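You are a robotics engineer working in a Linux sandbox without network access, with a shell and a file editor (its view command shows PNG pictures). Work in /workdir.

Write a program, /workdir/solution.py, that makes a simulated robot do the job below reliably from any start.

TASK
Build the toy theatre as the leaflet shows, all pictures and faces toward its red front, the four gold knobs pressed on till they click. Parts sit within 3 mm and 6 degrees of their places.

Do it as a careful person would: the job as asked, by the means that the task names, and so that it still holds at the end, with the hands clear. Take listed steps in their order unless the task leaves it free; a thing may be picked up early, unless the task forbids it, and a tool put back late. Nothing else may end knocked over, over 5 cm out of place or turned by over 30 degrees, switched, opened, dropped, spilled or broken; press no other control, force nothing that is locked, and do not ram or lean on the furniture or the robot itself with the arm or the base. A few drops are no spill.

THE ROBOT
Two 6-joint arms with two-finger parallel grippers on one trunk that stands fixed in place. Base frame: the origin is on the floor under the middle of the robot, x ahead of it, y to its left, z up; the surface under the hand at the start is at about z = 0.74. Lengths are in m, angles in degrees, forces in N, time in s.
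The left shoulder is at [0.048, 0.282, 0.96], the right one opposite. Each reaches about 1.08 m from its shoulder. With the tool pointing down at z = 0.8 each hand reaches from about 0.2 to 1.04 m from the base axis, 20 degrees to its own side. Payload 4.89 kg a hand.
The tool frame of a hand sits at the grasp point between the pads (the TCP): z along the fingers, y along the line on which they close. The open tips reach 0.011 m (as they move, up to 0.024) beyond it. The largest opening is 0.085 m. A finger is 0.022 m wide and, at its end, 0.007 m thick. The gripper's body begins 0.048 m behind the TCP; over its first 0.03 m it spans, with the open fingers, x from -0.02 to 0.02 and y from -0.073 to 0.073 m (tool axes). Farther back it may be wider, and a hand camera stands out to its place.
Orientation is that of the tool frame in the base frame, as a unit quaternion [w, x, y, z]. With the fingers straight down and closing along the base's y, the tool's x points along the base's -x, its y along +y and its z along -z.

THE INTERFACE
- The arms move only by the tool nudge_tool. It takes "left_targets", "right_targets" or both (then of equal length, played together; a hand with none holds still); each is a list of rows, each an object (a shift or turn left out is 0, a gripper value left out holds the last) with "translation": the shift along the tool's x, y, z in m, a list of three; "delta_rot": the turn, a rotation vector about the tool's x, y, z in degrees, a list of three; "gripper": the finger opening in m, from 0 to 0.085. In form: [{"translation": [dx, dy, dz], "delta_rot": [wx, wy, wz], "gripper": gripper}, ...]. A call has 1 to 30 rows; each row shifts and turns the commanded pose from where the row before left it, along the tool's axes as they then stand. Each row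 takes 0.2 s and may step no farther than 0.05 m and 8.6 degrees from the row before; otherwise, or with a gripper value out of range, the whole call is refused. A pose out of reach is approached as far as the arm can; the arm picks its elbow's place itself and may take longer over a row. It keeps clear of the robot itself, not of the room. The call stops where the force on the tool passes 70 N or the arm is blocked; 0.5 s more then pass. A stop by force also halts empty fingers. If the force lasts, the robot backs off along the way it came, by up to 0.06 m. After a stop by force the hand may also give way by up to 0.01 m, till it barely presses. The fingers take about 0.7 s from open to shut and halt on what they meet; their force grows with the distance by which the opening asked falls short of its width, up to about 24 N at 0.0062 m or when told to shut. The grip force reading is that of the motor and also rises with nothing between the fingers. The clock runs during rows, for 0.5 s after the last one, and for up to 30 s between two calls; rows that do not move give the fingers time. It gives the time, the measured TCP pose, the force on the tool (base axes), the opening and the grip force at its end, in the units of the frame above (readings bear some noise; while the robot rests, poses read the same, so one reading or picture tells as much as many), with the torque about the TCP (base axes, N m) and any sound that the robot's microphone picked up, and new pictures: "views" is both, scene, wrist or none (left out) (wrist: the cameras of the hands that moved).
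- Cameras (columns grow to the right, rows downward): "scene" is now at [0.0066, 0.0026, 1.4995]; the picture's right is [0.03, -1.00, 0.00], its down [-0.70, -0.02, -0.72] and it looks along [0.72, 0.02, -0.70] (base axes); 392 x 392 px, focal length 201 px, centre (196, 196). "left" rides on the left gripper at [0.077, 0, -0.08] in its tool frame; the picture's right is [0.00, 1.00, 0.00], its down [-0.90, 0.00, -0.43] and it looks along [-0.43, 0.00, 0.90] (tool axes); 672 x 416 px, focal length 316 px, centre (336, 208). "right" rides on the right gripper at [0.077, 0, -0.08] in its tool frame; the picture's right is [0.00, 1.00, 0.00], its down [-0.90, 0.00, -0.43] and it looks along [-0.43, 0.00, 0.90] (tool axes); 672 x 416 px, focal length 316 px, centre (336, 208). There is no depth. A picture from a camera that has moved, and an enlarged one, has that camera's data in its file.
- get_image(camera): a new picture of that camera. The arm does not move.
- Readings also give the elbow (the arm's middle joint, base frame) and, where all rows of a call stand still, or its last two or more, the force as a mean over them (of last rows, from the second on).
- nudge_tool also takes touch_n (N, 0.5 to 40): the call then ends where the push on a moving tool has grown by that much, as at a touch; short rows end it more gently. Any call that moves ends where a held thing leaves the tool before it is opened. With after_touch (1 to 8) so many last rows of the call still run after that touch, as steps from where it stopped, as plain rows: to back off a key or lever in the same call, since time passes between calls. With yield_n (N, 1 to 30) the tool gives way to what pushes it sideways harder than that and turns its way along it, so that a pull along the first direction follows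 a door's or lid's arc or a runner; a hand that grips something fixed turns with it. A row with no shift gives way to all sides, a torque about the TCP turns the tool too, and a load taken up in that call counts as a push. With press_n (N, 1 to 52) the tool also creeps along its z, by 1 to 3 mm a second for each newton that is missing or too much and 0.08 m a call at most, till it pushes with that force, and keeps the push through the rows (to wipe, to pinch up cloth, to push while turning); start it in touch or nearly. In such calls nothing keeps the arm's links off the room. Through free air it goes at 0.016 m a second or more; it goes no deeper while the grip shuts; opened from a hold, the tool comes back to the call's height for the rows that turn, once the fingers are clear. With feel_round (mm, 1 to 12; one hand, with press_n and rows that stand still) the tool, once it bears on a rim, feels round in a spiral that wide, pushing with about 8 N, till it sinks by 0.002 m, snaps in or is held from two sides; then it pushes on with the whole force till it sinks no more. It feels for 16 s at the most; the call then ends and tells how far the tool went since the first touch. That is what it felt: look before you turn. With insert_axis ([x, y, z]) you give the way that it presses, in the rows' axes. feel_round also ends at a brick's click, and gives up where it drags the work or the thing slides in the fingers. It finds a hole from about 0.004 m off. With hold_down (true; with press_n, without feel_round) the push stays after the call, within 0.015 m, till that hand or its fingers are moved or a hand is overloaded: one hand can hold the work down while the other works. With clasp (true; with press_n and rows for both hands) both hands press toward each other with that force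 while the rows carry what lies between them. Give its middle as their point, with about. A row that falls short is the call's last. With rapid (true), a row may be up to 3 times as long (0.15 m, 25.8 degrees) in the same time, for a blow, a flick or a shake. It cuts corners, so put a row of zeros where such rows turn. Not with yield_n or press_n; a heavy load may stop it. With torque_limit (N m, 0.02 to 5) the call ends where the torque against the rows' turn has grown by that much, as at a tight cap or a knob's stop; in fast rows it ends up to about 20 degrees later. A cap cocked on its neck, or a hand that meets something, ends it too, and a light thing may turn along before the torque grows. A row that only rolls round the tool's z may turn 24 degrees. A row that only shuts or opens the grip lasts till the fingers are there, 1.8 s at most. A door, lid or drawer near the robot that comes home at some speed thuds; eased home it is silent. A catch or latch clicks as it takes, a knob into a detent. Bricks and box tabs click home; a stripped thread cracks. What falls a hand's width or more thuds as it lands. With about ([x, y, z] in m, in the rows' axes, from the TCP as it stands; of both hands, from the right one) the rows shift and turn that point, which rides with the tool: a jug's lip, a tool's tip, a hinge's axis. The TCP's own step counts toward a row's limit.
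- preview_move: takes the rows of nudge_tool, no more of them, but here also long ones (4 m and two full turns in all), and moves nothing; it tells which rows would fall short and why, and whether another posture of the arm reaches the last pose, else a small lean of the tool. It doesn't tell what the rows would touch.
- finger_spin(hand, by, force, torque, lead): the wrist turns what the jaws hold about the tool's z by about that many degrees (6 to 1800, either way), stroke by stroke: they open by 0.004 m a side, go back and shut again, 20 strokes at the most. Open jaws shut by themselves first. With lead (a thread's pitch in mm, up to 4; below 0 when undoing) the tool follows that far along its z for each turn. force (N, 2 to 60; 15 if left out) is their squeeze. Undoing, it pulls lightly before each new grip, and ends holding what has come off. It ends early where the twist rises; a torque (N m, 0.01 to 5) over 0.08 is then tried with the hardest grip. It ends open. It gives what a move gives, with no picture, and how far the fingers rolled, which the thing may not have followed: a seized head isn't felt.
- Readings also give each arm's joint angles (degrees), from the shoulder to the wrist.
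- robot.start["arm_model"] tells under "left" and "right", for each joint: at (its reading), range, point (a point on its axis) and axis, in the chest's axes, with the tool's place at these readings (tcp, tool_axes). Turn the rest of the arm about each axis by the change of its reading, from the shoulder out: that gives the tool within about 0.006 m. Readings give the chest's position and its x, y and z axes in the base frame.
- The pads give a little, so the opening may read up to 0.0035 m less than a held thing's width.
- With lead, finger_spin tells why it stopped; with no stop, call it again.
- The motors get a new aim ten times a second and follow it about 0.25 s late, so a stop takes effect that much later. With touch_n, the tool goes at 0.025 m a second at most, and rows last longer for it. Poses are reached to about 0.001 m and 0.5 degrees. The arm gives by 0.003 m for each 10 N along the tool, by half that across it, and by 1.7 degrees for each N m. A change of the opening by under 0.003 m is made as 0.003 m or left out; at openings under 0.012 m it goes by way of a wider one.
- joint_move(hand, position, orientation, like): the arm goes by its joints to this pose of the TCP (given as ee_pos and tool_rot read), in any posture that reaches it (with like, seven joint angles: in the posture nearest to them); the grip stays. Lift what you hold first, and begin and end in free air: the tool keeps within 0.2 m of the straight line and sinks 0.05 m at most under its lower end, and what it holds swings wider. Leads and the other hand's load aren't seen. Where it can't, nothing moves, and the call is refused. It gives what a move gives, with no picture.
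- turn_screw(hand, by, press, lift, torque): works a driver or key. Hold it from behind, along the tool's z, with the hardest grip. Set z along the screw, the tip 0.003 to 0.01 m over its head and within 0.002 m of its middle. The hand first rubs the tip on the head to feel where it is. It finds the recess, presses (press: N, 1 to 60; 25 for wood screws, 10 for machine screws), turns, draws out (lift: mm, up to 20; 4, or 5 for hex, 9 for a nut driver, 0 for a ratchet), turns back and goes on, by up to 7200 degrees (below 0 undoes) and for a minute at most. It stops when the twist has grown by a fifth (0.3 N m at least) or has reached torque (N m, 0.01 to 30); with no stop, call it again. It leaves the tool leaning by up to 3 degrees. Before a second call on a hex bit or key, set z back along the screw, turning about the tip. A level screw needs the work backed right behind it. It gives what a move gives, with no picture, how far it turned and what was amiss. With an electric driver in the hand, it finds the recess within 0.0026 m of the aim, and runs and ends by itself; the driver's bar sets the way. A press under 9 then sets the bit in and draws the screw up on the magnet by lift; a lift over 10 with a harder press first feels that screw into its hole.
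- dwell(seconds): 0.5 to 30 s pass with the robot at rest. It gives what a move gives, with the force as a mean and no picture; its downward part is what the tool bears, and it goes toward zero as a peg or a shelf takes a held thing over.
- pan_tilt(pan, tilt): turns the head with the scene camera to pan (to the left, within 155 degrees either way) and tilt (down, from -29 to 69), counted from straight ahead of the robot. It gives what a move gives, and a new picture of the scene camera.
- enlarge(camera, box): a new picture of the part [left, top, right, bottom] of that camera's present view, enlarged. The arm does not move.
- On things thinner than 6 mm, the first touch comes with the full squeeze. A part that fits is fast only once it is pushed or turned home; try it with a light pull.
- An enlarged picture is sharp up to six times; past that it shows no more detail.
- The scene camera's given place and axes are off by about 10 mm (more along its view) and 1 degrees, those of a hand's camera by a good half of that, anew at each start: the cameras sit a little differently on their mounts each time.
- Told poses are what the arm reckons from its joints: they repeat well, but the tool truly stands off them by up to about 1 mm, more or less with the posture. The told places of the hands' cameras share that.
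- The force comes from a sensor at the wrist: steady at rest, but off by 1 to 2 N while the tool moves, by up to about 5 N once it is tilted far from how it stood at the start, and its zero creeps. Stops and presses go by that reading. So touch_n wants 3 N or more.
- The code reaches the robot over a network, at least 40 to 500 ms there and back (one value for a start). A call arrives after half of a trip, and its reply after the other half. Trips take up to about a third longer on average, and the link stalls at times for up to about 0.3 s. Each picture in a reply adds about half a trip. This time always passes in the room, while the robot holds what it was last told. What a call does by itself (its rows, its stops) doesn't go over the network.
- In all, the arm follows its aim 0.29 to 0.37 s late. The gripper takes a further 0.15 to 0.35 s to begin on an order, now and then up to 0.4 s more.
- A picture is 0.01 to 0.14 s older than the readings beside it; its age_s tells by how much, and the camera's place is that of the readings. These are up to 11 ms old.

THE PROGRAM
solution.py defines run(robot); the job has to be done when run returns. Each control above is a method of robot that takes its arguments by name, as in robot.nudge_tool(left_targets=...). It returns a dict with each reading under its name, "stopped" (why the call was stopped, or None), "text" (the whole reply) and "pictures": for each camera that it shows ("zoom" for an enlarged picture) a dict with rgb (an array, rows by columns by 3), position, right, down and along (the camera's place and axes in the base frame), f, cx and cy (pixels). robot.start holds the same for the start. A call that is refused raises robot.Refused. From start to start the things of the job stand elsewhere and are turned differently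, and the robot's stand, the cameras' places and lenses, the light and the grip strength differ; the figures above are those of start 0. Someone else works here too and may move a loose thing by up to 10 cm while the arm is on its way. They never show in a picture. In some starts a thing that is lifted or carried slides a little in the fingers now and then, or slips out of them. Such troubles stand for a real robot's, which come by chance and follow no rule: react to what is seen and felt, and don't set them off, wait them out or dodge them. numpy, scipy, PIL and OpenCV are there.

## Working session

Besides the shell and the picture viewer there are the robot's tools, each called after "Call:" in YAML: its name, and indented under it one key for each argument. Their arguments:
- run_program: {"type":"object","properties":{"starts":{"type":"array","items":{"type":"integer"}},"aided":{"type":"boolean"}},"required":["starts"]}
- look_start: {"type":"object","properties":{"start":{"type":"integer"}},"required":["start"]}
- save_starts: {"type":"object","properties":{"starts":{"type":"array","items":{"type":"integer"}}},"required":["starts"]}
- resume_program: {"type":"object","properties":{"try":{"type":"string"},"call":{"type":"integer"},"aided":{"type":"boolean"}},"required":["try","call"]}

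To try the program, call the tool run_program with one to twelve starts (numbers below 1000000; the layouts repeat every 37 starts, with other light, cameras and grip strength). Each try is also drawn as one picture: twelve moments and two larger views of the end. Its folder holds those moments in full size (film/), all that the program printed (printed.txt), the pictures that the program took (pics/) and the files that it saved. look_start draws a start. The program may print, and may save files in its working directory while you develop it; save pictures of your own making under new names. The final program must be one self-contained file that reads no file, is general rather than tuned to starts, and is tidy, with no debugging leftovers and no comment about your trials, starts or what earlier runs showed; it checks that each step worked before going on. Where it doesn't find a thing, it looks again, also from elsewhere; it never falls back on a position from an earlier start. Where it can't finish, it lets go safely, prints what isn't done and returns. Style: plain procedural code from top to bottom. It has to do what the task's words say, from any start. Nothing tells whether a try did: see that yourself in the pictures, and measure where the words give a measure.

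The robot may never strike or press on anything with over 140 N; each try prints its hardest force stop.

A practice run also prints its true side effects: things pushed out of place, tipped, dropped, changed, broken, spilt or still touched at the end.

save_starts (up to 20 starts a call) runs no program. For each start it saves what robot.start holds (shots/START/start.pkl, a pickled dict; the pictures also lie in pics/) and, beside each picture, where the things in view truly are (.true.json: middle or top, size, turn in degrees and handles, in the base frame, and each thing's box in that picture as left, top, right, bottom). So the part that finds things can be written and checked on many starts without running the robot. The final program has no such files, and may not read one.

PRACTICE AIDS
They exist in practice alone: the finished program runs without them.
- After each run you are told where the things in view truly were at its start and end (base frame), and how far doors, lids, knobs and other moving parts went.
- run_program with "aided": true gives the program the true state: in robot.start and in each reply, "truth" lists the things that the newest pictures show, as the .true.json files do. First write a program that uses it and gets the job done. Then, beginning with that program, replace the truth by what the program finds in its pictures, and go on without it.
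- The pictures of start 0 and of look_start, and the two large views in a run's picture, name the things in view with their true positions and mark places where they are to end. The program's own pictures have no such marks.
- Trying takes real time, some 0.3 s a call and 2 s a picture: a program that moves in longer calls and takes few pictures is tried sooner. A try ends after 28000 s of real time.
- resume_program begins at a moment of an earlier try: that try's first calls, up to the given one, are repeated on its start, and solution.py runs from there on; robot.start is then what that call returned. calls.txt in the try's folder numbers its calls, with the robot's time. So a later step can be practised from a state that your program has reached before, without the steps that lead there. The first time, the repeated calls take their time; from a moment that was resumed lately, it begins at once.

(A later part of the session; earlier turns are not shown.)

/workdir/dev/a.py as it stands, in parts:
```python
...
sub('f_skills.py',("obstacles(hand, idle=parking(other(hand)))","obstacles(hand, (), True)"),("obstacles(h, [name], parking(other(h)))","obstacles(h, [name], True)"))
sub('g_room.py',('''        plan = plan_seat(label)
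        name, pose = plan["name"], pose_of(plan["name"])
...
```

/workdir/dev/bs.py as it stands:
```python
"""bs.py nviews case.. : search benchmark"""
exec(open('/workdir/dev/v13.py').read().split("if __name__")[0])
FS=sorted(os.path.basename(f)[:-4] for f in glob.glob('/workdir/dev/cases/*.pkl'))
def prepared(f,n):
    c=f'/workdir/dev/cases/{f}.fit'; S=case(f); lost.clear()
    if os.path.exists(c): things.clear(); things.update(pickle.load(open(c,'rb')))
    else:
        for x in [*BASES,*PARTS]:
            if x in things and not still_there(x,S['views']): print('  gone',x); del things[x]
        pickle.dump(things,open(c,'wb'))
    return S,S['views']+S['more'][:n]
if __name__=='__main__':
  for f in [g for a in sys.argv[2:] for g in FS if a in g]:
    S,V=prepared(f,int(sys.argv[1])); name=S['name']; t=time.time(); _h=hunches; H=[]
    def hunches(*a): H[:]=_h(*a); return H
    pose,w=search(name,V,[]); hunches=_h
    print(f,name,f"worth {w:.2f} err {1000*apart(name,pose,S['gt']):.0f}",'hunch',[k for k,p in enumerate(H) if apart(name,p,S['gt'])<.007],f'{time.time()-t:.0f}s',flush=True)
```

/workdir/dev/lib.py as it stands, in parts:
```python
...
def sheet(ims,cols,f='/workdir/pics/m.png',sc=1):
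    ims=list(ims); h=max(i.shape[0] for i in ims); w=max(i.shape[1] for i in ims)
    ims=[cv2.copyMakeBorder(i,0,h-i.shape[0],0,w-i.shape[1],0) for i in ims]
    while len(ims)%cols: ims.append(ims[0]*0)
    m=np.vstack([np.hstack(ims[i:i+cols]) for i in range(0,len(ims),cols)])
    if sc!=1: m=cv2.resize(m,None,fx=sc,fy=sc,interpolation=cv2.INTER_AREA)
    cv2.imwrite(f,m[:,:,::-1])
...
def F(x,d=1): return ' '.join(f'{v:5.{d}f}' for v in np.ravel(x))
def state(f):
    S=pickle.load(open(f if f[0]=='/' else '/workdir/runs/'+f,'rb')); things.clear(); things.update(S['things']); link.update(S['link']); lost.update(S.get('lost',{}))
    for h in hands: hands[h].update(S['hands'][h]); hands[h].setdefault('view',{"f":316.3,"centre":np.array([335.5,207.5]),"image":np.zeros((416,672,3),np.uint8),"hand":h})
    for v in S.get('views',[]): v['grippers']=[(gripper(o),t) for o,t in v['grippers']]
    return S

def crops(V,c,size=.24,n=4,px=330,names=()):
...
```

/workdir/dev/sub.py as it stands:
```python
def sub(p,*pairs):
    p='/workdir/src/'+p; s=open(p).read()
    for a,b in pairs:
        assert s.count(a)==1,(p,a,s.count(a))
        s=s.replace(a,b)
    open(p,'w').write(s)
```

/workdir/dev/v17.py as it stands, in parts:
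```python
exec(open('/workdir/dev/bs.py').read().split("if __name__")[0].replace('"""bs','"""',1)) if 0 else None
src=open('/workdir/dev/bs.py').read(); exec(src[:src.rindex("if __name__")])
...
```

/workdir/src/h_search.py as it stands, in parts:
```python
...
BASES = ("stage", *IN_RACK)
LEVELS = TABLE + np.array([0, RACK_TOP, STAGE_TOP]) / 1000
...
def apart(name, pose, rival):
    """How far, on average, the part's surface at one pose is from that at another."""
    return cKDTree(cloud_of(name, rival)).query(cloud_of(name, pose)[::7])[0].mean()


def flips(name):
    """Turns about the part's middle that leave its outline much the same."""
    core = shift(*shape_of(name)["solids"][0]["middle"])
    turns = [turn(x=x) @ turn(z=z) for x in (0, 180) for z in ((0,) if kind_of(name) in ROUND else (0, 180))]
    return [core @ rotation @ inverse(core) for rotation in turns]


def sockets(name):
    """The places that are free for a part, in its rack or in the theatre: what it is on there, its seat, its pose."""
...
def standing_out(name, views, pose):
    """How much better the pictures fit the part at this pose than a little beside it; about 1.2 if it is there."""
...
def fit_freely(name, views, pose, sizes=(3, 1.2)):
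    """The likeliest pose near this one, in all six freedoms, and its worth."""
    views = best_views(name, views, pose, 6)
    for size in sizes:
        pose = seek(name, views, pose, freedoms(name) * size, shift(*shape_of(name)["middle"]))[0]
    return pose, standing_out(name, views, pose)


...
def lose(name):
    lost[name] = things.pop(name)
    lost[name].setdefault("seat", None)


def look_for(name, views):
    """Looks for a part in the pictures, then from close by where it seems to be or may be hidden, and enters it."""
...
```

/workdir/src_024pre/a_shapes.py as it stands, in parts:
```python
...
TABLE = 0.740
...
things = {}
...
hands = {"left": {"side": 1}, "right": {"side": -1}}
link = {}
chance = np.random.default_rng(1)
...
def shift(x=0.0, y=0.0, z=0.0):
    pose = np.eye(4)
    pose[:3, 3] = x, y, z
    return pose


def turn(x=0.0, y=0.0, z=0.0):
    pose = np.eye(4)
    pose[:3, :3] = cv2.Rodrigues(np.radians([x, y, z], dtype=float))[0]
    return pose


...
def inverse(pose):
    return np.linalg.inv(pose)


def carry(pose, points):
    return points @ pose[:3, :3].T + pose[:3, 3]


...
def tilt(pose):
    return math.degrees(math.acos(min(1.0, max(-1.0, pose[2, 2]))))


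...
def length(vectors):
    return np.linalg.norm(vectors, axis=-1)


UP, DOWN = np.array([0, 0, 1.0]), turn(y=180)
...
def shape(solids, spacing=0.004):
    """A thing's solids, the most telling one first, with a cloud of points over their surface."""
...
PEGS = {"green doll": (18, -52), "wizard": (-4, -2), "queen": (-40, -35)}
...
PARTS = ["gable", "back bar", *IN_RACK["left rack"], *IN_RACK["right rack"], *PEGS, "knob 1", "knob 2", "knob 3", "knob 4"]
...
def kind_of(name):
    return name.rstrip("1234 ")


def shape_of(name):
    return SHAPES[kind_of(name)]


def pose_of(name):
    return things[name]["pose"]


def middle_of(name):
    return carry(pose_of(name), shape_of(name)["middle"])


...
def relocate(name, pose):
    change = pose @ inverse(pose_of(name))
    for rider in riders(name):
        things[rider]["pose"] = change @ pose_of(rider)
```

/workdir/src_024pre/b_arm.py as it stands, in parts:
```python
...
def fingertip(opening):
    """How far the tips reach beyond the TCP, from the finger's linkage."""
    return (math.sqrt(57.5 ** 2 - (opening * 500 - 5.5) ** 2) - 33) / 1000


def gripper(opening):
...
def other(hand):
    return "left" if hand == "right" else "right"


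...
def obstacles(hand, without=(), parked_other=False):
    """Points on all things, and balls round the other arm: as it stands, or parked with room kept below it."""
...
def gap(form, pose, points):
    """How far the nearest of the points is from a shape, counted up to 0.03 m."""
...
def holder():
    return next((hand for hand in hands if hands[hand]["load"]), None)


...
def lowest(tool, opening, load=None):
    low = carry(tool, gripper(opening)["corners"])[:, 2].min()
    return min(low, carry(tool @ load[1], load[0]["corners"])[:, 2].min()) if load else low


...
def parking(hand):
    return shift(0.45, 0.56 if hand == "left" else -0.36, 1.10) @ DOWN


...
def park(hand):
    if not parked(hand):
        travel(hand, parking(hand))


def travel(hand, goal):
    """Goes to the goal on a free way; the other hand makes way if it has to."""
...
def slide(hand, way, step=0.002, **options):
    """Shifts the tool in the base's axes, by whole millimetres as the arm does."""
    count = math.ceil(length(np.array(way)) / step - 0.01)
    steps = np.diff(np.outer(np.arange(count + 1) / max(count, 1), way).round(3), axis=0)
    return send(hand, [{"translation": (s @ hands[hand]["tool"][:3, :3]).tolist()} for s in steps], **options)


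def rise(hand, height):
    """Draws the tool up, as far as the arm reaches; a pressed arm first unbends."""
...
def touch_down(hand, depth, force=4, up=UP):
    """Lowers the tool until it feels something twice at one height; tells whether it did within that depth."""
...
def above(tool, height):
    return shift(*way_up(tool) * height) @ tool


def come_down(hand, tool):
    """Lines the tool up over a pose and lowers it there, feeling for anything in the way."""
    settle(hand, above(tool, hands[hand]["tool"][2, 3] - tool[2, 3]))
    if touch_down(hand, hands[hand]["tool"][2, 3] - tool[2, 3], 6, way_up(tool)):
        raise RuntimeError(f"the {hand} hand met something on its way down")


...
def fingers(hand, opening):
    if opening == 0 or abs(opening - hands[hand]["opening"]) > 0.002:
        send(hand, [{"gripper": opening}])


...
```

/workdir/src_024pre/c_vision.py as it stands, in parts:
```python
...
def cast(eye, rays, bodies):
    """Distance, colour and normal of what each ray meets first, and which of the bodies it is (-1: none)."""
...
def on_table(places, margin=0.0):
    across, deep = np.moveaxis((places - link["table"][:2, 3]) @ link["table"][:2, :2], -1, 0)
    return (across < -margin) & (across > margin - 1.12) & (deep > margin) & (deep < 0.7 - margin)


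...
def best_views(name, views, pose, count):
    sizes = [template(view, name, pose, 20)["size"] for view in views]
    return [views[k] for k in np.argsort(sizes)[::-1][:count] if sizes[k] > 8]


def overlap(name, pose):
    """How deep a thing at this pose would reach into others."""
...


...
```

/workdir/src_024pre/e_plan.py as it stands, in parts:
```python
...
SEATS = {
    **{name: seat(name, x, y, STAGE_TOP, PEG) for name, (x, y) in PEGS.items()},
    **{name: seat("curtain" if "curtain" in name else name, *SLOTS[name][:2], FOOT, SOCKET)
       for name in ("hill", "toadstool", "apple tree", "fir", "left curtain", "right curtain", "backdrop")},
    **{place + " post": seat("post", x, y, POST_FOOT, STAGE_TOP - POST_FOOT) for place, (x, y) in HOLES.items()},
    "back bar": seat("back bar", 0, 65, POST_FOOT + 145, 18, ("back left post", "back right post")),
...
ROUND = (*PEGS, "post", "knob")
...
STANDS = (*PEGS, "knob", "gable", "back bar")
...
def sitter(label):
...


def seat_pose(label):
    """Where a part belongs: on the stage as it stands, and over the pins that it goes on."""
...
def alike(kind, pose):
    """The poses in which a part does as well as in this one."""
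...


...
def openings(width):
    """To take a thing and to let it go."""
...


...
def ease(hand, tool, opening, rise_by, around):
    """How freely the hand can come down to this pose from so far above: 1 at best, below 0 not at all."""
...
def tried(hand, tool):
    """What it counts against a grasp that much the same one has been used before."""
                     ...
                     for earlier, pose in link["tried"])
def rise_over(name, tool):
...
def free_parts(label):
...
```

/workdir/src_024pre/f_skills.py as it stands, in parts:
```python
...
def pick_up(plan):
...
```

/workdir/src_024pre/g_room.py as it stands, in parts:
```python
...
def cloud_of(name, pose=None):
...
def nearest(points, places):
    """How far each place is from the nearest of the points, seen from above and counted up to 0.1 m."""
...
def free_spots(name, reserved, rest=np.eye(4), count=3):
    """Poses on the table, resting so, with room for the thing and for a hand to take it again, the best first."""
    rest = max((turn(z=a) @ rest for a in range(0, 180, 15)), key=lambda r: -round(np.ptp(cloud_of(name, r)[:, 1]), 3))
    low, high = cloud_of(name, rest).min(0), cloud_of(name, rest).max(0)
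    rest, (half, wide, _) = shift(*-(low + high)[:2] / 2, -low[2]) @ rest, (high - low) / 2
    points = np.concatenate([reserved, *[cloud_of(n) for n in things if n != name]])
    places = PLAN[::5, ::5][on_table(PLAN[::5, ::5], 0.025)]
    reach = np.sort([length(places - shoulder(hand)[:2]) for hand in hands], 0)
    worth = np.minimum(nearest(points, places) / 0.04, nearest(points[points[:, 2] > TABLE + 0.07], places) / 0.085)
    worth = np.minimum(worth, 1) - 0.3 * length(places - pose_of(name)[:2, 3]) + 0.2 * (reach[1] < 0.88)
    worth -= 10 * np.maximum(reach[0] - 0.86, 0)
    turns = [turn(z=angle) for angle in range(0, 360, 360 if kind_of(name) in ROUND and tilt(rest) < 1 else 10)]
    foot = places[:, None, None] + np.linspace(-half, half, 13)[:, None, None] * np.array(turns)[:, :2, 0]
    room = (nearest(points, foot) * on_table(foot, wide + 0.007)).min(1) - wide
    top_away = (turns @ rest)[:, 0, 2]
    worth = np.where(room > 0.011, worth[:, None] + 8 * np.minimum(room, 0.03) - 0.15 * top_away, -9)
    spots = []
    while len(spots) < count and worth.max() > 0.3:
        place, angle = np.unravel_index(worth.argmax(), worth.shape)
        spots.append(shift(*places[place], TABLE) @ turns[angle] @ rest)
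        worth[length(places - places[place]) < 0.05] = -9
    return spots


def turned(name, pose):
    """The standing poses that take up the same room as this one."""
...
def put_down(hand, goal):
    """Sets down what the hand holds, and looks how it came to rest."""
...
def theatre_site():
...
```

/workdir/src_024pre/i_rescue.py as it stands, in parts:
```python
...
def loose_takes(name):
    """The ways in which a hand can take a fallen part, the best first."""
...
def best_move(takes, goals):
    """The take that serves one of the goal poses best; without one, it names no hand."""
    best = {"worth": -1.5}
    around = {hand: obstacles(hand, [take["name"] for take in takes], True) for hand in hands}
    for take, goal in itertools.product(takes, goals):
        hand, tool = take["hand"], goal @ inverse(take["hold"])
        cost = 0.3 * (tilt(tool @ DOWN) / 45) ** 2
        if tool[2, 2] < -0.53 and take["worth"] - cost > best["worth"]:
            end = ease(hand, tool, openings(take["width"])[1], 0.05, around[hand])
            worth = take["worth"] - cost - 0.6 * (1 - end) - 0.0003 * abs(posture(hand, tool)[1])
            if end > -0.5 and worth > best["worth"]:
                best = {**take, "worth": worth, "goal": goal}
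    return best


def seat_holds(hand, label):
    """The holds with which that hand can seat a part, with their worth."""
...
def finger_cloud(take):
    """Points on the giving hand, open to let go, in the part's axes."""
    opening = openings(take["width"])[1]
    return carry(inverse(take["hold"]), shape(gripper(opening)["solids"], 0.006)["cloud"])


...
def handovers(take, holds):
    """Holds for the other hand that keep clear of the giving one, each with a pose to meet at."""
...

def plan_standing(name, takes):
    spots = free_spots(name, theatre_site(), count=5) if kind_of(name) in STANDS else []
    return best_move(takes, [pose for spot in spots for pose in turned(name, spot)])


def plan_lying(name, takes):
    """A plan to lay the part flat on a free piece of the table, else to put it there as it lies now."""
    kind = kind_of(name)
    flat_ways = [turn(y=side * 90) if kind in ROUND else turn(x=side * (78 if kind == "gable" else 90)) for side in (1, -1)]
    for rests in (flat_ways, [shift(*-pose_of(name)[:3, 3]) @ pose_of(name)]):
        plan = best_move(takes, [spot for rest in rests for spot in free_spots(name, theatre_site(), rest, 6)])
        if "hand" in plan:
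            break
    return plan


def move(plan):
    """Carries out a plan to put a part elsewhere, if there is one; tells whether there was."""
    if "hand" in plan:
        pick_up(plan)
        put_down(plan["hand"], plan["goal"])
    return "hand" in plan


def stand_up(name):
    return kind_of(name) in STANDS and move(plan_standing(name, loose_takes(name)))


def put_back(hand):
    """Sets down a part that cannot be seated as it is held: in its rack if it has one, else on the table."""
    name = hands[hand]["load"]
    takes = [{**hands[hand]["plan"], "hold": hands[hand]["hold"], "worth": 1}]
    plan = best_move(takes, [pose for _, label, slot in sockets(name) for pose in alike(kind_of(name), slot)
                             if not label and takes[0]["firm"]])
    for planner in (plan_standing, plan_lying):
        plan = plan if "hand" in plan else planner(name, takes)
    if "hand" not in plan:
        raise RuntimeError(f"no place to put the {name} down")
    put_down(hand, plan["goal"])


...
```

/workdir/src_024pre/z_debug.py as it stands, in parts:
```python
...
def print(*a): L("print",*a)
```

```bash
cd /workdir/dev; (python3 bs.py 6 023_37 023_38 023_44 > /tmp/b1.txt 2>&1 & python3 bs.py 6 023_39 023_40 023_43 > /tmp/b2.txt 2>&1; wait); cat /tmp/b1.txt /tmp/b2.txt
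```

```text
023_37_0100 wizard worth 1.31 err 2 hunch [0, 1, 2, 4] 19s
023_37_0195 hill worth 0.92 err 3 hunch [0, 2] 29s
023_37_0343 fir worth 1.26 err 1 hunch [0, 6] 27s
023_37_0519 curtain 1 worth 1.03 err 2 hunch [0, 5] 28s
023_38_0128 queen worth 1.35 err 2 hunch [0, 3] 18s
023_38_0243 hill worth 1.26 err 1 hunch [0, 1, 4] 31s
023_38_0447 fir worth 1.46 err 2 hunch [0, 1, 3, 4, 9, 10] 27s
023_38_0566 curtain 1 worth 1.38 err 2 hunch [0, 6] 28s
023_38_0725 post 1 worth 1.18 err 2 hunch [0, 1] 19s
023_38_0934 back bar worth 1.37 err 2 hunch [0, 2] 23s
023_38_1108 knob 2 worth 0.63 err 263 hunch [] 10s
023_44_0336 queen worth 1.25 err 2 hunch [0, 1, 2, 4] 20s
023_39_0308 queen worth 1.20 err 1 hunch [0, 1, 3, 4] 15s
023_39_0431 apple tree worth 0.98 err 1 hunch [3] 22s
023_39_1300 fir worth 1.18 err 1 hunch [6] 24s
023_40_0132 wizard worth 1.36 err 2 hunch [0, 1, 4] 22s
023_40_0364 hill worth 0.79 err 68 hunch [0, 10] 24s
023_40_0531 apple tree worth 1.22 err 2 hunch [0, 1] 27s
  gone wizard
023_40_0679 curtain 2 worth 1.34 err 2 hunch [0] 29s
  gone wizard
023_40_0921 post 2 worth 0.87 err 1 hunch [0, 2, 8] 20s
023_43_0126 queen worth 1.39 err 2 hunch [0, 3, 4] 18s
023_43_0299 apple tree worth 1.21 err 2 hunch [1] 24s
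023_43_0396 fir worth 1.34 err 1 hunch [0, 2] 23s
023_43_0572 backdrop worth 1.24 err 1 hunch [0, 1, 4] 27s
023_43_0694 post 2 worth 1.18 err 1 hunch [0, 10] 20s
023_43_0882 gable worth 1.06 err 3 hunch [0, 1] 31s
023_43_1056 knob 2 worth 1.33 err 2 hunch [0] 12s
```

```bash
cd /workdir/dev; cat > /tmp/q.py <<'E'
src=open('/workdir/dev/bs.py').read(); exec(src[:src.rindex("if __name__")])
S,V=prepared('023_40_0364',6); name=S['name']
print('gt',F(carry(S['gt'],shape_of(name)['middle']),3),F(S['gt'][2,:3],2),standing_out(name,best_views(name,V,S['gt'],6),S['gt']),overlap(name,S['gt']))
for p in hunches(name,V,12):
    q,w=fit_freely(name,V,p); print(F(carry(q,shape_of(name)['middle']),3),F(q[2,:3],2),f'{w:.2f} err {1000*apart(name,p,S["gt"]):.0f} > {1000*apart(name,q,S["gt"]):.0f}', [round(fit_freely(name,V,q@f)[1],2) for f in flips(name)])
things[name]={'pose':S['gt']}
sheet(crops(V,middle_of(name),.3,4,400,[name]),2)
E
python3 /tmp/q.py
```

```text
gt 0.777 0.310 0.760 -0.02  1.00 -0.08 0.6281794912481917 0.0014470749091309715
0.777 0.311 0.763 -0.05  1.00 -0.04 0.77 err 5 > 3 [np.float64(0.76), np.float64(0.51), np.float64(0.32), np.float64(0.45)]
0.778 0.312 0.759 -0.02  1.00 -0.04 0.62 err 3 > 2 [np.float64(0.67), np.float64(0.48), np.float64(0.12), np.float64(0.58)]
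0.775 0.279 0.771 -0.12 -0.95 -0.29 0.36 err 15 > 15 [np.float64(0.38), np.float64(0.61), np.float64(0.41), np.float64(0.16)]
0.817 0.210 0.770  0.04  0.60  0.80 0.74 err 43 > 44 [np.float64(0.73), np.float64(0.82), np.float64(0.7), np.float64(0.66)]
0.775 0.282 0.768  0.05  1.00  0.08 0.58 err 10 > 9 [np.float64(0.57), np.float64(0.41), np.float64(0.3), np.float64(0.43)]
0.774 0.223 0.868  0.99  0.04 -0.16 0.43 err 111 > 109 [np.float64(0.44), np.float64(0.24), np.float64(0.29), np.float64(0.49)]
0.756 0.226 0.830 -0.93 -0.06 -0.37 0.49 err 78 > 75 [np.float64(0.49), np.float64(0.35), np.float64(0.05), np.float64(0.18)]
0.767 0.224 0.855 -0.91  0.02 -0.41 0.43 err 98 > 97 [np.float64(0.44), np.float64(0.24), np.float64(0.28), np.float64(0.44)]
0.730 0.250 0.803 -0.39 -0.37  0.84 0.44 err 53 > 54 [np.float64(0.39), np.float64(0.46), np.float64(0.34), np.float64(0.39)]
0.762 0.225 0.869  0.95  0.04 -0.32 0.39 err 112 > 112 [np.float64(0.37), np.float64(0.29), np.float64(0.28), np.float64(0.49)]
0.849 0.239 0.764  0.01 -0.55 -0.84 0.34 err 54 > 55 [np.float64(0.36), np.float64(0.72), np.float64(0.27), np.float64(0.06)]
0.789 0.225 0.734 -0.01  0.22  0.97 -0.47 err 40 > 41 [np.float64(-0.51), np.float64(-0.28), np.float64(-0.04), np.float64(-0.08)]
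```

View /workdir/pics/m.png

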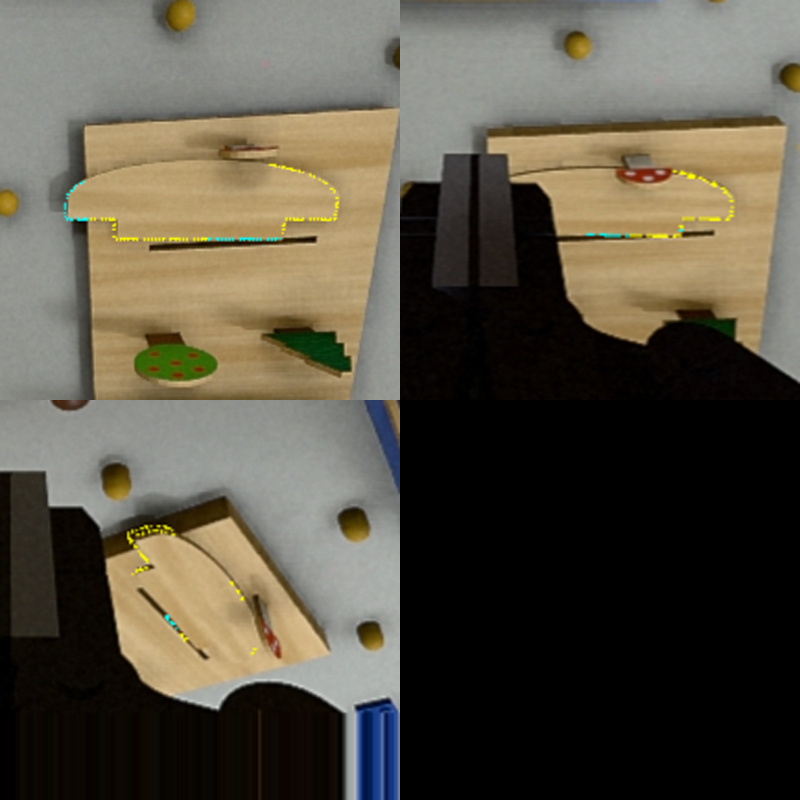

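```bash
cd /workdir/runs; for s in 37 38 39 40 43 44; do echo "--- $s"; grep -E "DROPPED|GAVE UP|no hand can|no place|not found|Traceback" 023_start$s/log.txt | cut -c1-130 | awk '!s[$4 $5 $6 $7 $8 $9 $10 $11]++'; ls 023_start$s/t*.pkl 023_start$s/b*.pkl 2>/dev/null | xargs -n1 basename | tr '\n' ' '; echo; done
```

```text
--- 37
[100 162 25]  DROPPED wizard [0.707, 0.021, 0.861] 9 10
[195 327 60]  DROPPED hill [0.737, 0.053, 0.896] 10 13
[343 578 122]  DROPPED fir [0.772, 0.375, 0.874] 1 10
[519 917 215]  DROPPED curtain 1 [0.767, -0.187, 0.96] 4 15
[588 1040 274] !! take_up no hand can get at the curtain 1 where it lies
[588 1040 274] print Mishap: no hand can get at the curtain 1 where it lies
[718 1210 314] GAVE UP left curtain
[876 1408 373] GAVE UP right curtain
t0247.pkl t0392.pkl t0475.pkl t0588.pkl t0614.pkl t0640.pkl t0666.pkl t0692.pkl t0718.pkl t0720.pkl t0746.pkl t0772.pkl t0798.pkl t0824.pkl t0850.pkl t0876.pkl 
--- 38
[128 190 28]  DROPPED queen [0.777, -0.057, 0.856] 5 7
[243 392 76]  DROPPED hill [0.774, 0.19, 0.871] 8 17
[447 704 133]  DROPPED fir [0.77, 0.116, 0.874] 10 15
[566 916 177]  DROPPED curtain 1 [0.739, -0.087, 0.885] 12 15
[725 1176 240]  DROPPED post 1 [0.764, -0.245, 0.966] 3 19
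[934 1542 322]  DROPPED back bar [0.614, -0.327, 0.812] 1 19
[1108 1874 415]  DROPPED knob 2 [0.919, 0.075, 0.947] 14 15
[1260 2148 482]   not found knob 2
[1562 2699 621]   not found knob 4
[1962 3442 838] !! fetch the part for the front right knob was not found
[1962 3442 838] print Mishap: the part for the front right knob was not found
[2563 4516 1135] GAVE UP front right knob
t0297.pkl t0501.pkl t0620.pkl t1712.pkl 
--- 39
[308 644 88]  DROPPED queen [0.777, -0.115, 0.855] 15 16
[431 868 121]  DROPPED apple tree [0.847, 0.244, 0.873] 3 25
[587 1235 239]   not found apple tree
[587 1235 239] !! fetch the part for the apple tree was not found
[587 1235 239] print Mishap: the part for the apple tree was not found
[1284 2876 794] GAVE UP apple tree
[1300 2909 795]  DROPPED fir [0.73, -0.138, 0.923] 26 28
[1454 3301 932]   not found fir
[1454 3301 932] !! fetch the part for the fir was not found
[1454 3301 932] print Mishap: the part for the fir was not found
[2209 5055 1512] GAVE UP fir
t0676.pkl 
--- 40
[132 235 36]  DROPPED wizard [0.775, -0.218, 0.91] 8 15
[188 318 73] !! take_up no hand can get at the wizard where it lies
[188 318 73] print Mishap: no hand can get at the wizard where it lies
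[318 500 115] GAVE UP wizard
[364 581 119]  DROPPED hill [0.803, 0.306, 0.871] 3 17
[531 892 186]  DROPPED apple tree [0.879, 0.288, 0.898] 2 17
[679 1137 226]  DROPPED curtain 2 [0.827, -0.204, 1.011] 9 22
[921 1611 381]  DROPPED post 2 [0.839, -0.24, 0.894] 1 17
[1619 2994 829] GAVE UP front right post
t0188.pkl t0214.pkl t0240.pkl t0266.pkl t0292.pkl t0318.pkl t0438.pkl t0729.pkl 
--- 43
[126 195 28]  DROPPED queen [0.765, -0.346, 0.841] 1 16
[299 463 67]  DROPPED apple tree [0.552, 0.276, 0.864] 1 14
[396 626 99]  DROPPED fir [0.556, 0.225, 0.875] 5 10
[572 911 147]  DROPPED backdrop [0.632, 0.316, 0.881] 1 10
[694 1129 201]  DROPPED post 2 [0.578, -0.152, 0.9] 5 8
[882 1425 256]  DROPPED gable [0.452, 0.01, 0.964] 7 9
[1056 1773 364]  DROPPED knob 2 [0.37, 0.322, 0.882] 3 22
[3012 5403 1081] GAVE UP front left knob
t0448.pkl t0746.pkl t0937.pkl t1108.pkl t1169.pkl t1220.pkl t1270.pkl t1321.pkl t1376.pkl t1439.pkl t1534.pkl t1584.pkl t1634.pkl t1686.pkl t1737.pkl t1787.pkl t1839.pkl t1902.pkl t2001.pkl t2096.pkl t2147.pkl t2199.pkl t2250.pkl t2301.pkl t2351.pkl t2401.pkl t2484.pkl t2536.pkl t2598.pkl t2649.pkl t2704.pkl t2760.pkl t2811.pkl t2863.pkl t2991.pkl 
--- 44
[336 654 105]  DROPPED queen [0.778, -0.088, 0.856] 10 13
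[472 865 151] !! put_back no place to put the queen down
[472 865 151] print Mishap: no place to put the queen down
[550 955 166] GAVE UP queen
[552 963 170] Traceback (most recent call last):
    raise RuntimeError(f"no place to put the {name} down")
RuntimeError: no place to put the queen down
b0472.pkl b0498.pkl b0524.pkl b0550.pkl b0552.pkl t0392.pkl 
```

```bash
cd /workdir/dev; cat > /tmp/q.py <<'E'
exec(open('/workdir/dev/lib.py').read())
ims=[]
for run,e in (('023_start37','e05'),('023_start40','e01')):
    f=sorted(glob.glob(f'/workdir/runs/{run}/{e}*.pkl'))[-1]; S=state(f); name=S['name']; things[name]={'pose':S['pose']}
    print(f,name,F(middle_of(name),3),F(S['pose'][2,:3],2))
    ims+=crops(S['views'],middle_of(name),.28,3,400,[name])
sheet(ims,3)
E
python3 /tmp/q.py
```

```text
/workdir/runs/023_start37/e0588.pkl curtain 1 0.802 -0.320 0.813  0.01 -0.03  1.00
/workdir/runs/023_start40/e0188.pkl wizard 0.810 -0.248 0.763  0.77  0.50  0.40
```

View /workdir/pics/m.png

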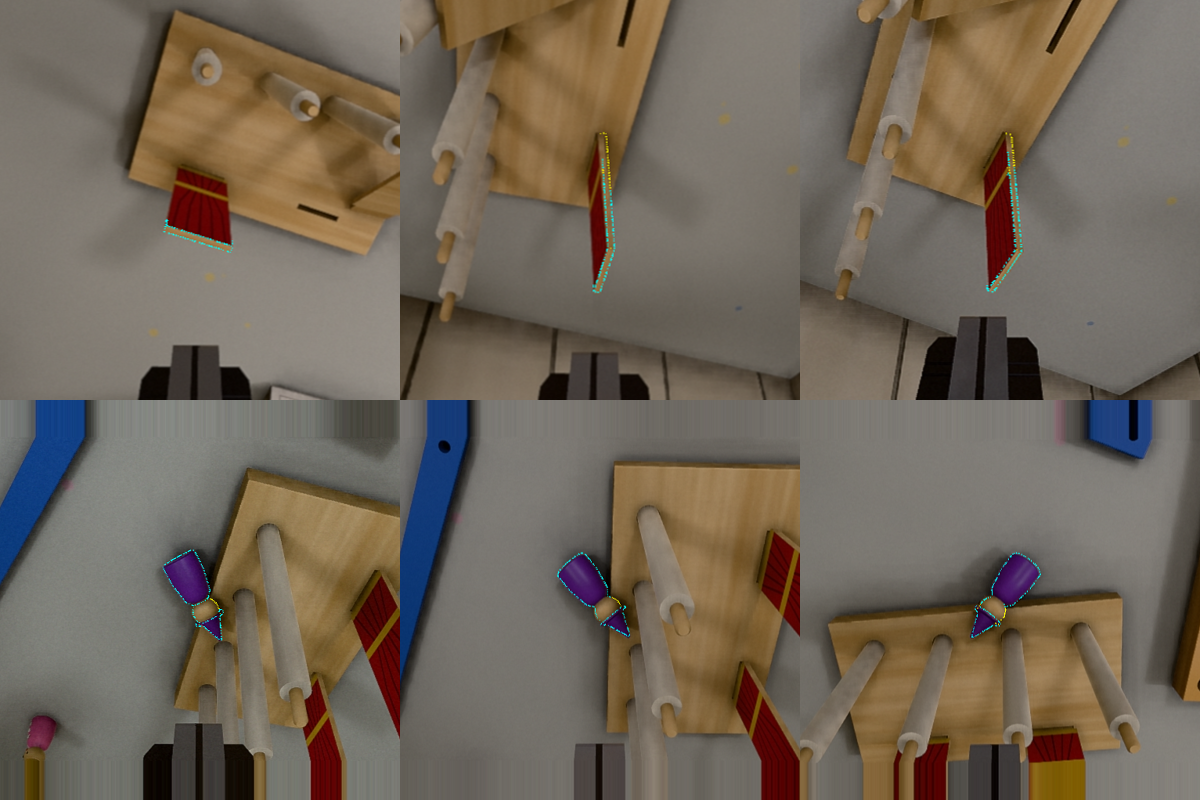

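```bash
cd /workdir/dev; python3 - <<'E'
exec(open('/workdir/dev/sub.py').read())
s=open('/workdir/src/i_rescue.py').read()
head=s[:s.index('def plan_standing')]
tail='''def plan_standing(name, takes):
    spots = free_spots(name, theatre_site(), count=5) if kind_of(name) in STANDS and takes else []
    return best_move(takes, [pose for spot in spots for pose in turned(name, spot)])


def lying_spots(name, rest, count):
    return free_spots(name, theatre_site(), shift(*-rest[:3, 3]) @ rest, count)


def flat_ways(name):
    kind = kind_of(name)
    return [turn(y=side * 90) if kind in ROUND else turn(x=side * (78 if kind == "gable" else 90)) for side in (1, -1)]


def move(plan):
    """Carries out a plan to put a part elsewhere, if there is one; tells whether there was."""
    if "hand" in plan:
        pick_up(plan)
        put_down(plan["hand"], plan["goal"])
    return "hand" in plan


def stand_up(name):
    return move(plan_standing(name, loose_takes(name)))


def put_back(hand):
    """Sets down a part that cannot be seated as it is held: in its rack if it has one, else on the table."""
    name, hold = hands[hand]["load"], hands[hand]["hold"]
    takes = [{**hands[hand]["plan"], "hold": hold, "worth": 1}]
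    plan = best_move(takes, [pose for _, label, slot in sockets(name) for pose in alike(kind_of(name), slot)
                             if not label and takes[0]["firm"]])
    if "hand" not in plan:
        plan = plan_standing(name, takes)
    for rest in [*flat_ways(name), takes[0]["start"], DOWN @ hold]:
        if "hand" not in plan:
            plan = best_move(takes, lying_spots(name, rest, 8))
    if "hand" not in plan:
        raise RuntimeError(f"no place to put the {name} down")
    put_down(hand, plan["goal"])


def plan_rescue(name, label, takes):
    """How a fallen part gets nearer to its seat: it is taken there at once, stood on the table, or passed on."""
    direct = best_move([take for take in takes if take["firm"]], alike(kind_of(name), seat_pose(label)))
    if direct["worth"] > 0.2 and name not in PEGS:
        return direct
    standing = plan_standing(name, takes)
    if "hand" in standing:
        return {**standing, "aside": True}
    holds = {hand: seat_holds(other(hand), label) if kind_of(name) != "knob" and takes else [] for hand in hands}
    for take in [take for take in takes if holds[take["hand"]]][:40]:
        if next(handovers(take, holds[take["hand"]]), None):
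            return {**take, "firm": False}
    return direct


def plan_laying(name, label, takes):
    """A plan to lay the part on a free piece of the table, if possible one from which it can be rescued."""
    pose, plans = pose_of(name), []
    for rests in (flat_ways(name), [pose]):
        options = [best_move(takes, [spot]) for rest in rests for spot in lying_spots(name, rest, 8)]
        plans += sorted((plan for plan in options if "hand" in plan), key=lambda plan: -plan["worth"])[:6]
    for plan in [*plans, *plans[:1]]:
        things[name]["pose"] = plan["goal"]
        if "hand" in plan_rescue(name, label, loose_takes(name)):
            break
    things[name]["pose"] = pose
    return {**plan, "aside": True} if plans else {}


def plan_raking(name):
    """A hand, a pose of its shut fingertips on the part, and a free way on which they can draw it into the open."""
    cloud, points = cloud_of(name), obstacles("left", [name])["points"]
    under, beside = cKDTree(points), points[points[:, 2] > TABLE + 0.035]
    ways = [carry(turn(z=angle), np.array([far, 0, 0])) for angle in range(0, 360, 15) for far in (0.03, 0.06, 0.1)]
    ways = [way for way in ways if on_table(cloud[:, :2] + way[:2], 0.015).all()
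            and all(overlap(name, shift(*k * way) @ pose_of(name)) < max(overlap(name, pose_of(name)), 0) + 0.0015
                    for k in np.arange(1, 0, -0.006 / length(way)))]
    gains = [nearest(beside, cloud + way).mean() + 0.5 * nearest(beside, cloud + way).min() - 0.1 * length(way)
             - 0.03 * (kind_of(name) in ROUND) * length(np.cross(way / length(way), pose_of(name)[:3, 2])) for way in ways]
    core = carry(pose_of(name), shape_of(name)["corners"] * 0.6 + shape_of(name)["solids"][0]["middle"] * 0.4)
    aims = np.concatenate([[middle_of(name)], chance.choice(core, 7)]) + UP
    depth, _, normal, owner = cast(...)
'''
E
echo
```

```text
(no output)
```

```bash
cd /workdir/dev; python3 - <<'E'
exec(open('/workdir/dev/sub.py').read())
s=open('/workdir/src/i_rescue.py').read()
head=s[:s.index('def plan_standing')]
tail='''def plan_standing(name, takes):
    spots = free_spots(name, theatre_site(), count=5) if kind_of(name) in STANDS and takes else []
    return best_move(takes, [pose for spot in spots for pose in turned(name, spot)])


def lying_spots(name, rest):
    return free_spots(name, theatre_site(), shift(*-rest[:3, 3]) @ rest, 8)


def flat_ways(name):
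    kind = kind_of(name)
    return [turn(y=side * 90) if kind in ROUND else turn(x=side * (78 if kind == "gable" else 90)) for side in (1, -1)]


def move(plan):
    """Carries out a plan to put a part elsewhere, if there is one; tells whether there was."""
    if "hand" in plan:
        pick_up(plan)
        put_down(plan["hand"], plan["goal"])
    return "hand" in plan


def put_back(hand):
    """Sets down a part that cannot be seated as it is held: in its rack if it has one, else on the table."""
    name, hold = hands[hand]["load"], hands[hand]["hold"]
    takes = [{**hands[hand]["plan"], "hold": hold, "worth": 1}]
    plan = best_move(takes, [pose for _, label, slot in sockets(name) for pose in alike(kind_of(name), slot)
                             if not label and takes[0]["firm"]])
    if "hand" not in plan:
        plan = plan_standing(name, takes)
    for rest in [*flat_ways(name), takes[0]["start"], DOWN @ hold]:
        if "hand" not in plan:
            plan = best_move(takes, lying_spots(name, rest))
    if "hand" not in plan:
        raise RuntimeError(f"no place to put the {name} down")
    put_down(hand, plan["goal"])


def plan_rescue(name, label, takes):
    """How a fallen part gets nearer to its seat: it is taken there at once, stood on the table, or passed on."""
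    direct = best_move([take for take in takes if take["firm"]], alike(kind_of(name), seat_pose(label)))
    if direct["worth"] > 0.2 and name not in PEGS:
        return direct
    standing = plan_standing(name, takes)
    if "hand" in standing:
        return {**standing, "aside": True}
    holds = {hand: seat_holds(other(hand), label) if kind_of(name) != "knob" and takes else [] for hand in hands}
    for take in [take for take in takes if holds[take["hand"]]][:40]:
        if next(handovers(take, holds[take["hand"]]), None):
            return {**take, "firm": False}
    return direct


def plan_laying(name, label, takes):
    """A plan to lay the part on a free piece of the table, if possible one from which it can be rescued."""
    pose, plans = pose_of(name), []
    for rests in (flat_ways(name), [pose]) if takes else ():
        options = [best_move(takes, [spot]) for rest in rests for spot in lying_spots(name, rest)]
        plans += sorted((plan for plan in options if "hand" in plan), key=lambda plan: -plan["worth"])[:6]
    best = plans[0] if plans else {}
    for plan in plans:
        things[name]["pose"] = plan["goal"]
        if "hand" in plan_rescue(name, label, loose_takes(name)):
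            best = plan
            break
    things[name]["pose"] = pose
    return {**best, "aside": True}


def free_ways(name):
    """The ways on which a part can slide, those that lead farthest into the open first."""
    pose, cloud, points = pose_of(name), cloud_of(name), obstacles("left", [name])["points"]
    jam, ways = max(overlap(name, pose), 0) + 0.002, []
    for angle in range(0, 360, 15):
        for steps in range(1, 21):
            way = turn(z=angle)[:3, 0] * 0.005 * steps
            if not on_table((cloud + way)[:, :2], 0.015).all() or overlap(name, shift(*way) @ pose) > jam:
                break
            if steps in (6, 12, 20):
                room = nearest(points[points[:, 2] > cloud[:, 2].max()], cloud + way)
                rolling = length(np.cross(turn(z=angle)[:3, 0], pose[:3, 2])) * (kind_of(name) in ROUND)
                ways.append((room.mean() + 0.5 * room.min() - 0.1 * length(way) - 0.04 * rolling, way))
    return [way for _, way in sorted(ways, key=lambda w: -w[0])]


def plan_raking(name):
    """A hand, the pose at which its shut fingertips rest on the part, and a way to draw the part along."""
    form, eye = shape_of(name), middle_of(name) + 9 * UP
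    aims = carry(pose_of(name), 0.7 * chance.choice(form["cloud"], 40) + 0.3 * form["solids"][0]["middle"]) - eye
    depth, _, normal, owner = cast(eye, aims / length(aims)[:, None], [(form, pose_of(name))])
    tops = (eye + aims * (depth / length(aims))[:, None])[(owner == 0) & (normal[:, 2] > 0.8)][:8]
    around, touches = {hand: obstacles(hand, [name], True) for hand in hands}, []
    for top, hand, spin, lean in itertools.product(tops, hands, range(0, 360, 30), (0, 18, -18, 36, -36)):
        tool = shift(*top) @ turn(z=spin) @ turn(y=lean) @ DOWN @ shift(z=-fingertip(0))
        tool = shift(z=top[2] - lowest(tool, 0)) @ tool
        worth = ease(hand, tool, 0, rise_over(name, tool), around[hand])
        if worth > 0:
            touches.append((worth - 5 * length(top - middle_of(name)) - (lean / 60) ** 2 - tried(hand, tool), hand, tool))
    for way in free_ways(name)[:12]:
        for _, hand, tool in sorted(touches, key=lambda touch: -touch[0])[:30]:
            if all(ease(hand, shift(*way * k) @ tool, 0, 0.03, around[hand]) > 0 for k in np.linspace(1, 0.1, 10)):
                return hand, tool, way
    raise RuntimeError(f"no hand can get at the {name} where it lies")


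def rake(name):
    """Draws a part out of a corner in which no hand can take it."""
    hand, tool, way = plan_raking(name)
    link.update(part=name, tried=[*link["tried"], (hand, tool)])
    park(other(hand))
    fingers(hand, 0)
    travel(hand, above(tool, rise_over(name, tool)))
    come_down(hand, above(tool, 0.008))
    if not touch_down(hand, 0.014):
        raise RuntimeError(f"the {name} was not felt")
    slide(hand, way, 0.004, press_n=5, insert_axis=(-tool[2, :3]).tolist())
    rise(hand, 0.06)
    relocate(name, shift(*way) @ pose_of(name))
    lose(name)
    look_for(name, [])


def take_up(name, label):
    """Takes a fallen part to seat it or to pass it on; if neither will do, it is brought to a better place."""
    takes = loose_takes(name)
    plan = plan_rescue(name, label, takes)
    if "hand" not in plan:
        plan = plan_laying(name, label, takes)
    if "hand" not in plan:
        rake(name)
    elif plan.get("aside"):
        move(plan)
    else:
        pick_up(plan)
'''
open('/workdir/src/i_rescue.py','w').write(head+tail)
sub('i_rescue.py',
('''    """Points on the giving hand, open to let go, in the part's axes."""
    opening = openings(take["width"])[1]
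    return carry(inverse(take["hold"]), shape(gripper(opening)["solids"], 0.006)["cloud"])''',
'''    """Points on the giving hand, as it holds the part and as it lets go, in the part's axes."""
    forms = [gripper(take["width"] / 1000), gripper(openings(take["width"])[1])]
    for form in forms:
        if "cloud" not in form:
            form["cloud"] = shape(form["solids"], 0.005)["cloud"]
    return carry(inverse(take["hold"]), np.concatenate([form["cloud"] for form in forms]))'''),
('''        cost = 0.3 * (tilt(tool @ DOWN) / 45) ** 2
        if tool[2, 2] < -0.53 and take["worth"] - cost > best["worth"]:
            end = ease(hand, tool, openings(take["width"])[1], 0.05, around[hand])
''','''        cost = 0.3 * (tilt(tool @ DOWN) / 45) ** 2
        if tool[2, 2] < -0.53 and take["worth"] - cost > best["worth"]:
            sunk = max(TABLE + 0.001 - lowest(tool, take["width"] / 1000), 0)
            end = ease(hand, shift(z=min(sunk, 0.007)) @ tool, openings(take["width"])[1], 0.05, around[hand]) - 100 * sunk
'''))
sub('g_room.py',
('''        stand_up(name)
''','''        move(plan_standing(name, loose_takes(name)))
'''),
('''    worth -= 10 * np.maximum(reach[0] - 0.86, 0)
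''','''    worth -= 10 * np.maximum(reach[0] - 0.86, 0) + 3 * np.maximum(0.58 - reach[0], 0) * (tilt(rest) > 1)
'''))
E
cat > cov.py <<'E'
"""cov.py seed n : how many made-up falls have a rescue plan"""
exec(open('/workdir/dev/lib.py').read())
def fall(rng):
    while True:
        f=rng.choice(sorted(glob.glob('/workdir/runs/022_start*/s*.pkl'))); state(f)
        link['tried']=[]
        todo=[l for l in SEATS if not sitter(l)]
        if not todo or holder() or any(n not in things or things[n].get('fallen') for n in PARTS) or not os.path.basename(f)[1:5].isdigit(): continue
        label=todo[0]; name=free_parts(label)[0]; a=middle_of(name)[:2]; b=seat_pose(label)[:2,3]
        for h in hands: hands[h].update(tool=parking(h),opening=0.)
        del things[name]
        for _ in range(200):
            p=a+(b-a)*rng.uniform()**1.5+rng.normal(0,.035,2); kind=kind_of(name)
            rest=flat_ways(name)[rng.integers(2)] if kind not in ('gable','back bar') or rng.uniform()<.6 else np.eye(4)
            if name in PEGS: rest=turn(y=96)
            pose=turn(z=rng.uniform(0,360))@rest; m=carry(pose,shape_of(name)['middle']); pose=shift(*(p-m[:2]))@pose
            eye=np.array([*p,9.]); d,_,_,o=cast(eye,-UP[None],[(shape_of(n),pose_of(n)) for n in BASES]); level=min(LEVELS,key=lambda l:abs(9-d[0]-l))
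            pose=shift(z=level-cloud_of(name,pose)[:,2].min())@pose
            if overlap(name,pose)<.0005 and on_table(cloud_of(name,pose)[:,:2],0).all() and all(gap(shape_of(name),pose,cloud_of(n))>-.0005 for n in things):
                things[name]={'pose':pose,'fallen':tilt(pose)>1}; return f,name,label,level
def solve_case(name,label):
    way=[]
    for k in range(4):
        takes=loose_takes(name); plan=plan_rescue(name,label,takes)
        if 'hand' in plan: return way+[('stand' if plan.get('aside') else 'direct' if 'goal' in plan else 'pass')+f" {plan['worth']:.1f}"+' shallow'*bool(plan['shallow'])]
        plan=plan_laying(name,label,takes)
        if 'hand' in plan: way.append('lay'); things[name]['pose']=plan['goal']; continue
        try: hand,tool,w=plan_raking(name)
        except RuntimeError: return way+[f'NONE({len(takes)} takes)']
        way.append(f'rake{length(w)*100:.0f}'); pose=shift(*w)@pose_of(name); m=carry(pose,shape_of(name)['middle'])
        low=shift(z=TABLE-cloud_of(name,pose)[:,2].min())@pose
        things[name]['pose']=low if overlap(name,low)<.001 else pose
    return way+['LOOP']
if __name__=='__main__':
    for seed in range(int(sys.argv[1]),int(sys.argv[2])):
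        f,name,label,level=fall(np.random.default_rng(seed)); t=time.time(); m=middle_of(name)
        print(seed,name,'on',{0:'table',17:'rack',26:'stage'}[round((level-TABLE)*1000)],F(m[:2],2),' '.join(solve_case(name,label)),f'{time.time()-t:.0f}s',flush=True)
E
(timeout 560 python3 cov.py 0 60 > /tmp/c1.txt 2>&1 & timeout 560 python3 cov.py 60 120 > /tmp/c2.txt 2>&1; wait); cat /tmp/c1.txt /tmp/c2.txt
```

```text
0 gable on table  0.56  0.07 pass 0.8 5s
1 queen on stage  0.76 -0.06 pass 0.2 7s
2 gable on table  0.55 -0.04 direct 0.9 11s
3 post 2 on table  0.66 -0.17 pass 0.8 shallow 34s
4 knob 2 on stage  0.77  0.12 rake10 rake3 rake3 rake3 LOOP 21s
5 curtain 1 on stage  0.74 -0.09 pass 0.7 shallow 3s
6 curtain 1 on table  0.90 -0.21 pass 0.7 shallow 1s
7 post 1 on rack  0.87 -0.21 pass 0.9 5s
8 knob 1 on stage  0.78  0.13 rake10 lay stand 0.4 33s
9 gable on table  0.55  0.04 direct 0.9 10s
10 fir on rack  0.72  0.34 pass 0.8 shallow 2s
11 green doll on table  0.70 -0.07 pass 1.0 10s
12 knob 1 on table  0.58  0.10 lay direct 0.2 15s
13 wizard on stage  0.80 -0.02 lay stand 0.4 62s
14 queen on rack  0.82 -0.21 pass 0.9 6s
15 curtain 1 on rack  0.95 -0.20 pass 0.7 1s
16 curtain 1 on rack  0.88 -0.32 pass 0.7 shallow 1s
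17 green doll on table  0.88 -0.42 pass 0.9 25s
18 wizard on stage  0.76 -0.10 pass 1.0 17s
19 back bar on table  0.88  0.01 pass 0.1 3s
20 wizard on stage  0.75 -0.12 stand 0.3 3s
21 backdrop on rack  0.85  0.26 rake10 rake3 rake3 rake3 LOOP 17s
22 apple tree on rack  0.73  0.27 pass 0.8 shallow 2s
23 apple tree on stage  0.80  0.07 rake10 pass 0.8 shallow 7s
24 hill on rack  0.72  0.24 pass 0.8 shallow 3s
25 wizard on table  0.67 -0.36 pass 1.0 11s
26 gable on table  0.55  0.04 direct 0.9 8s
27 green doll on table  0.81 -0.16 rake10 pass 1.0 23s
28 curtain 1 on rack  0.83 -0.22 pass 0.7 shallow 1s
29 curtain 1 on rack  0.95 -0.24 rake10 rake6 NONE(0 takes) 6s
30 knob 2 on table  0.67  0.21 lay direct 0.2 11s
31 curtain 1 on rack  0.88 -0.34 pass 0.9 2s
32 gable on table  0.54  0.03 direct 0.9 14s
33 green doll on stage  0.89 -0.05 stand 0.2 3s
34 backdrop on rack  0.92  0.28 rake3 rake3 rake3 rake3 LOOP 19s
35 knob 1 on table  0.66  0.31 rake10 stand -0.5 13s
36 hill on rack  0.76  0.24 pass 0.8 5s
37 toadstool on table  0.77  0.15 lay pass 0.8 shallow 9s
38 green doll on table  0.67 -0.28 rake10 pass 1.0 17s
39 knob 1 on stage  0.71  0.09 rake10 lay direct 0.2 21s
40 post 2 on rack  0.79 -0.27 pass 1.0 6s
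41 fir on rack  0.79  0.30 pass 0.2 shallow 1s
42 back bar on table  0.76 -0.13 pass 0.8 5s
43 wizard on table  0.67 -0.31 stand 0.3 3s
44 curtain 1 on rack  0.87 -0.23 pass 0.8 shallow 2s
45 fir on rack  0.84  0.28 pass 0.8 shallow 2s
46 green doll on table  0.58 -0.14 stand -0.2 3s
47 gable on table  0.62 -0.24 pass 0.8 3s
48 green doll on stage  0.82  0.01 stand -0.2 4s
49 fir on table  0.79  0.16 pass 0.8 shallow 1s
50 curtain 1 on stage  0.70 -0.07 pass -0.0 shallow 3s
51 hill on rack  0.77  0.32 pass 0.4 shallow 3s
52 post 2 on stage  0.77 -0.11 pass 0.8 shallow 5s
53 queen on stage  0.76  0.00 stand -0.6 5s
54 post 1 on table  0.85 -0.04 pass 0.9 5s
55 post 2 on rack  0.84 -0.20 pass 1.0 8s
56 green doll on table  0.69 -0.32 pass 1.0 8s
57 post 1 on table  0.74 -0.15 pass 1.0 8s
58 queen on table  0.73 -0.29 stand 0.2 3s
59 curtain 1 on stage  0.74 -0.08 rake10 pass 0.8 shallow 7s
60 curtain 1 on stage  0.89 -0.05 pass 0.4 shallow 1s
61 wizard on stage  0.74 -0.08 pass 1.0 17s
62 knob 1 on table  0.59  0.01 direct 0.2 3s
63 post 1 on stage  0.81 -0.16 pass 0.1 21s
64 queen on table  0.69 -0.24 pass 1.0 10s
65 curtain 1 on rack  0.82 -0.24 pass 0.6 shallow 2s
66 backdrop on rack  0.95  0.32 rake6 rake3 rake3 rake3 LOOP 17s
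67 curtain 1 on rack  0.78 -0.21 pass 0.7 shallow 2s
68 curtain 1 on rack  0.87 -0.34 pass 0.2 shallow 1s
69 curtain 2 on table  0.88 -0.16 pass 0.2 shallow 1s
70 hill on stage  0.80  0.14 pass 0.9 6s
71 post 2 on rack  0.86 -0.19 pass 1.0 5s
72 post 2 on rack  0.88 -0.31 pass 0.1 20s
73 post 3 on table  0.68 -0.16 pass 0.9 7s
74 post 2 on table  0.74 -0.17 pass 0.6 7s
75 fir on rack  0.80  0.40 lay pass 0.8 shallow 9s
76 post 2 on rack  0.80 -0.30 pass 0.9 7s
77 backdrop on rack  0.87  0.30 rake3 rake3 rake3 rake3 LOOP 16s
78 knob 3 on table  0.68  0.11 rake10 stand 0.3 17s
79 knob 2 on table  0.66  0.26 stand 0.2 4s
80 toadstool on rack  0.71  0.27 pass 0.8 shallow 2s
81 curtain 2 on rack  0.85 -0.33 rake10 rake10 rake3 rake3 LOOP 9s
82 knob 1 on stage  0.81  0.14 rake10 lay stand 0.4 29s
83 wizard on table  0.90 -0.29 pass 1.0 9s
84 apple tree on stage  0.76  0.14 pass 0.8 shallow 2s
85 gable on table  0.56 -0.01 direct 0.9 10s
86 post 2 on rack  0.87 -0.20 pass 1.0 8s
87 knob 3 on rack  0.70  0.23 stand 0.3 9s
88 green doll on table  0.63 -0.07 stand 0.3 5s
89 gable on table  0.54  0.03 direct 0.9 10s
90 apple tree on stage  0.76  0.15 pass 0.7 shallow 2s
91 knob 4 on table  0.65 -0.06 lay stand 0.4 28s
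92 knob 1 on table  0.54  0.13 stand 0.3 13s
93 post 2 on stage  0.75  0.02 rake10 direct 0.1 230s
94 fir on table  0.71  0.12 pass 0.3 shallow 1s
95 curtain 1 on rack  0.87 -0.26 pass 0.9 2s
96 back bar on table  0.58 -0.25 pass 0.9 5s
97 green doll on table  0.62 -0.10 stand -0.0 5s
98 back bar on table  0.66 -0.12 pass 0.9 4s
```

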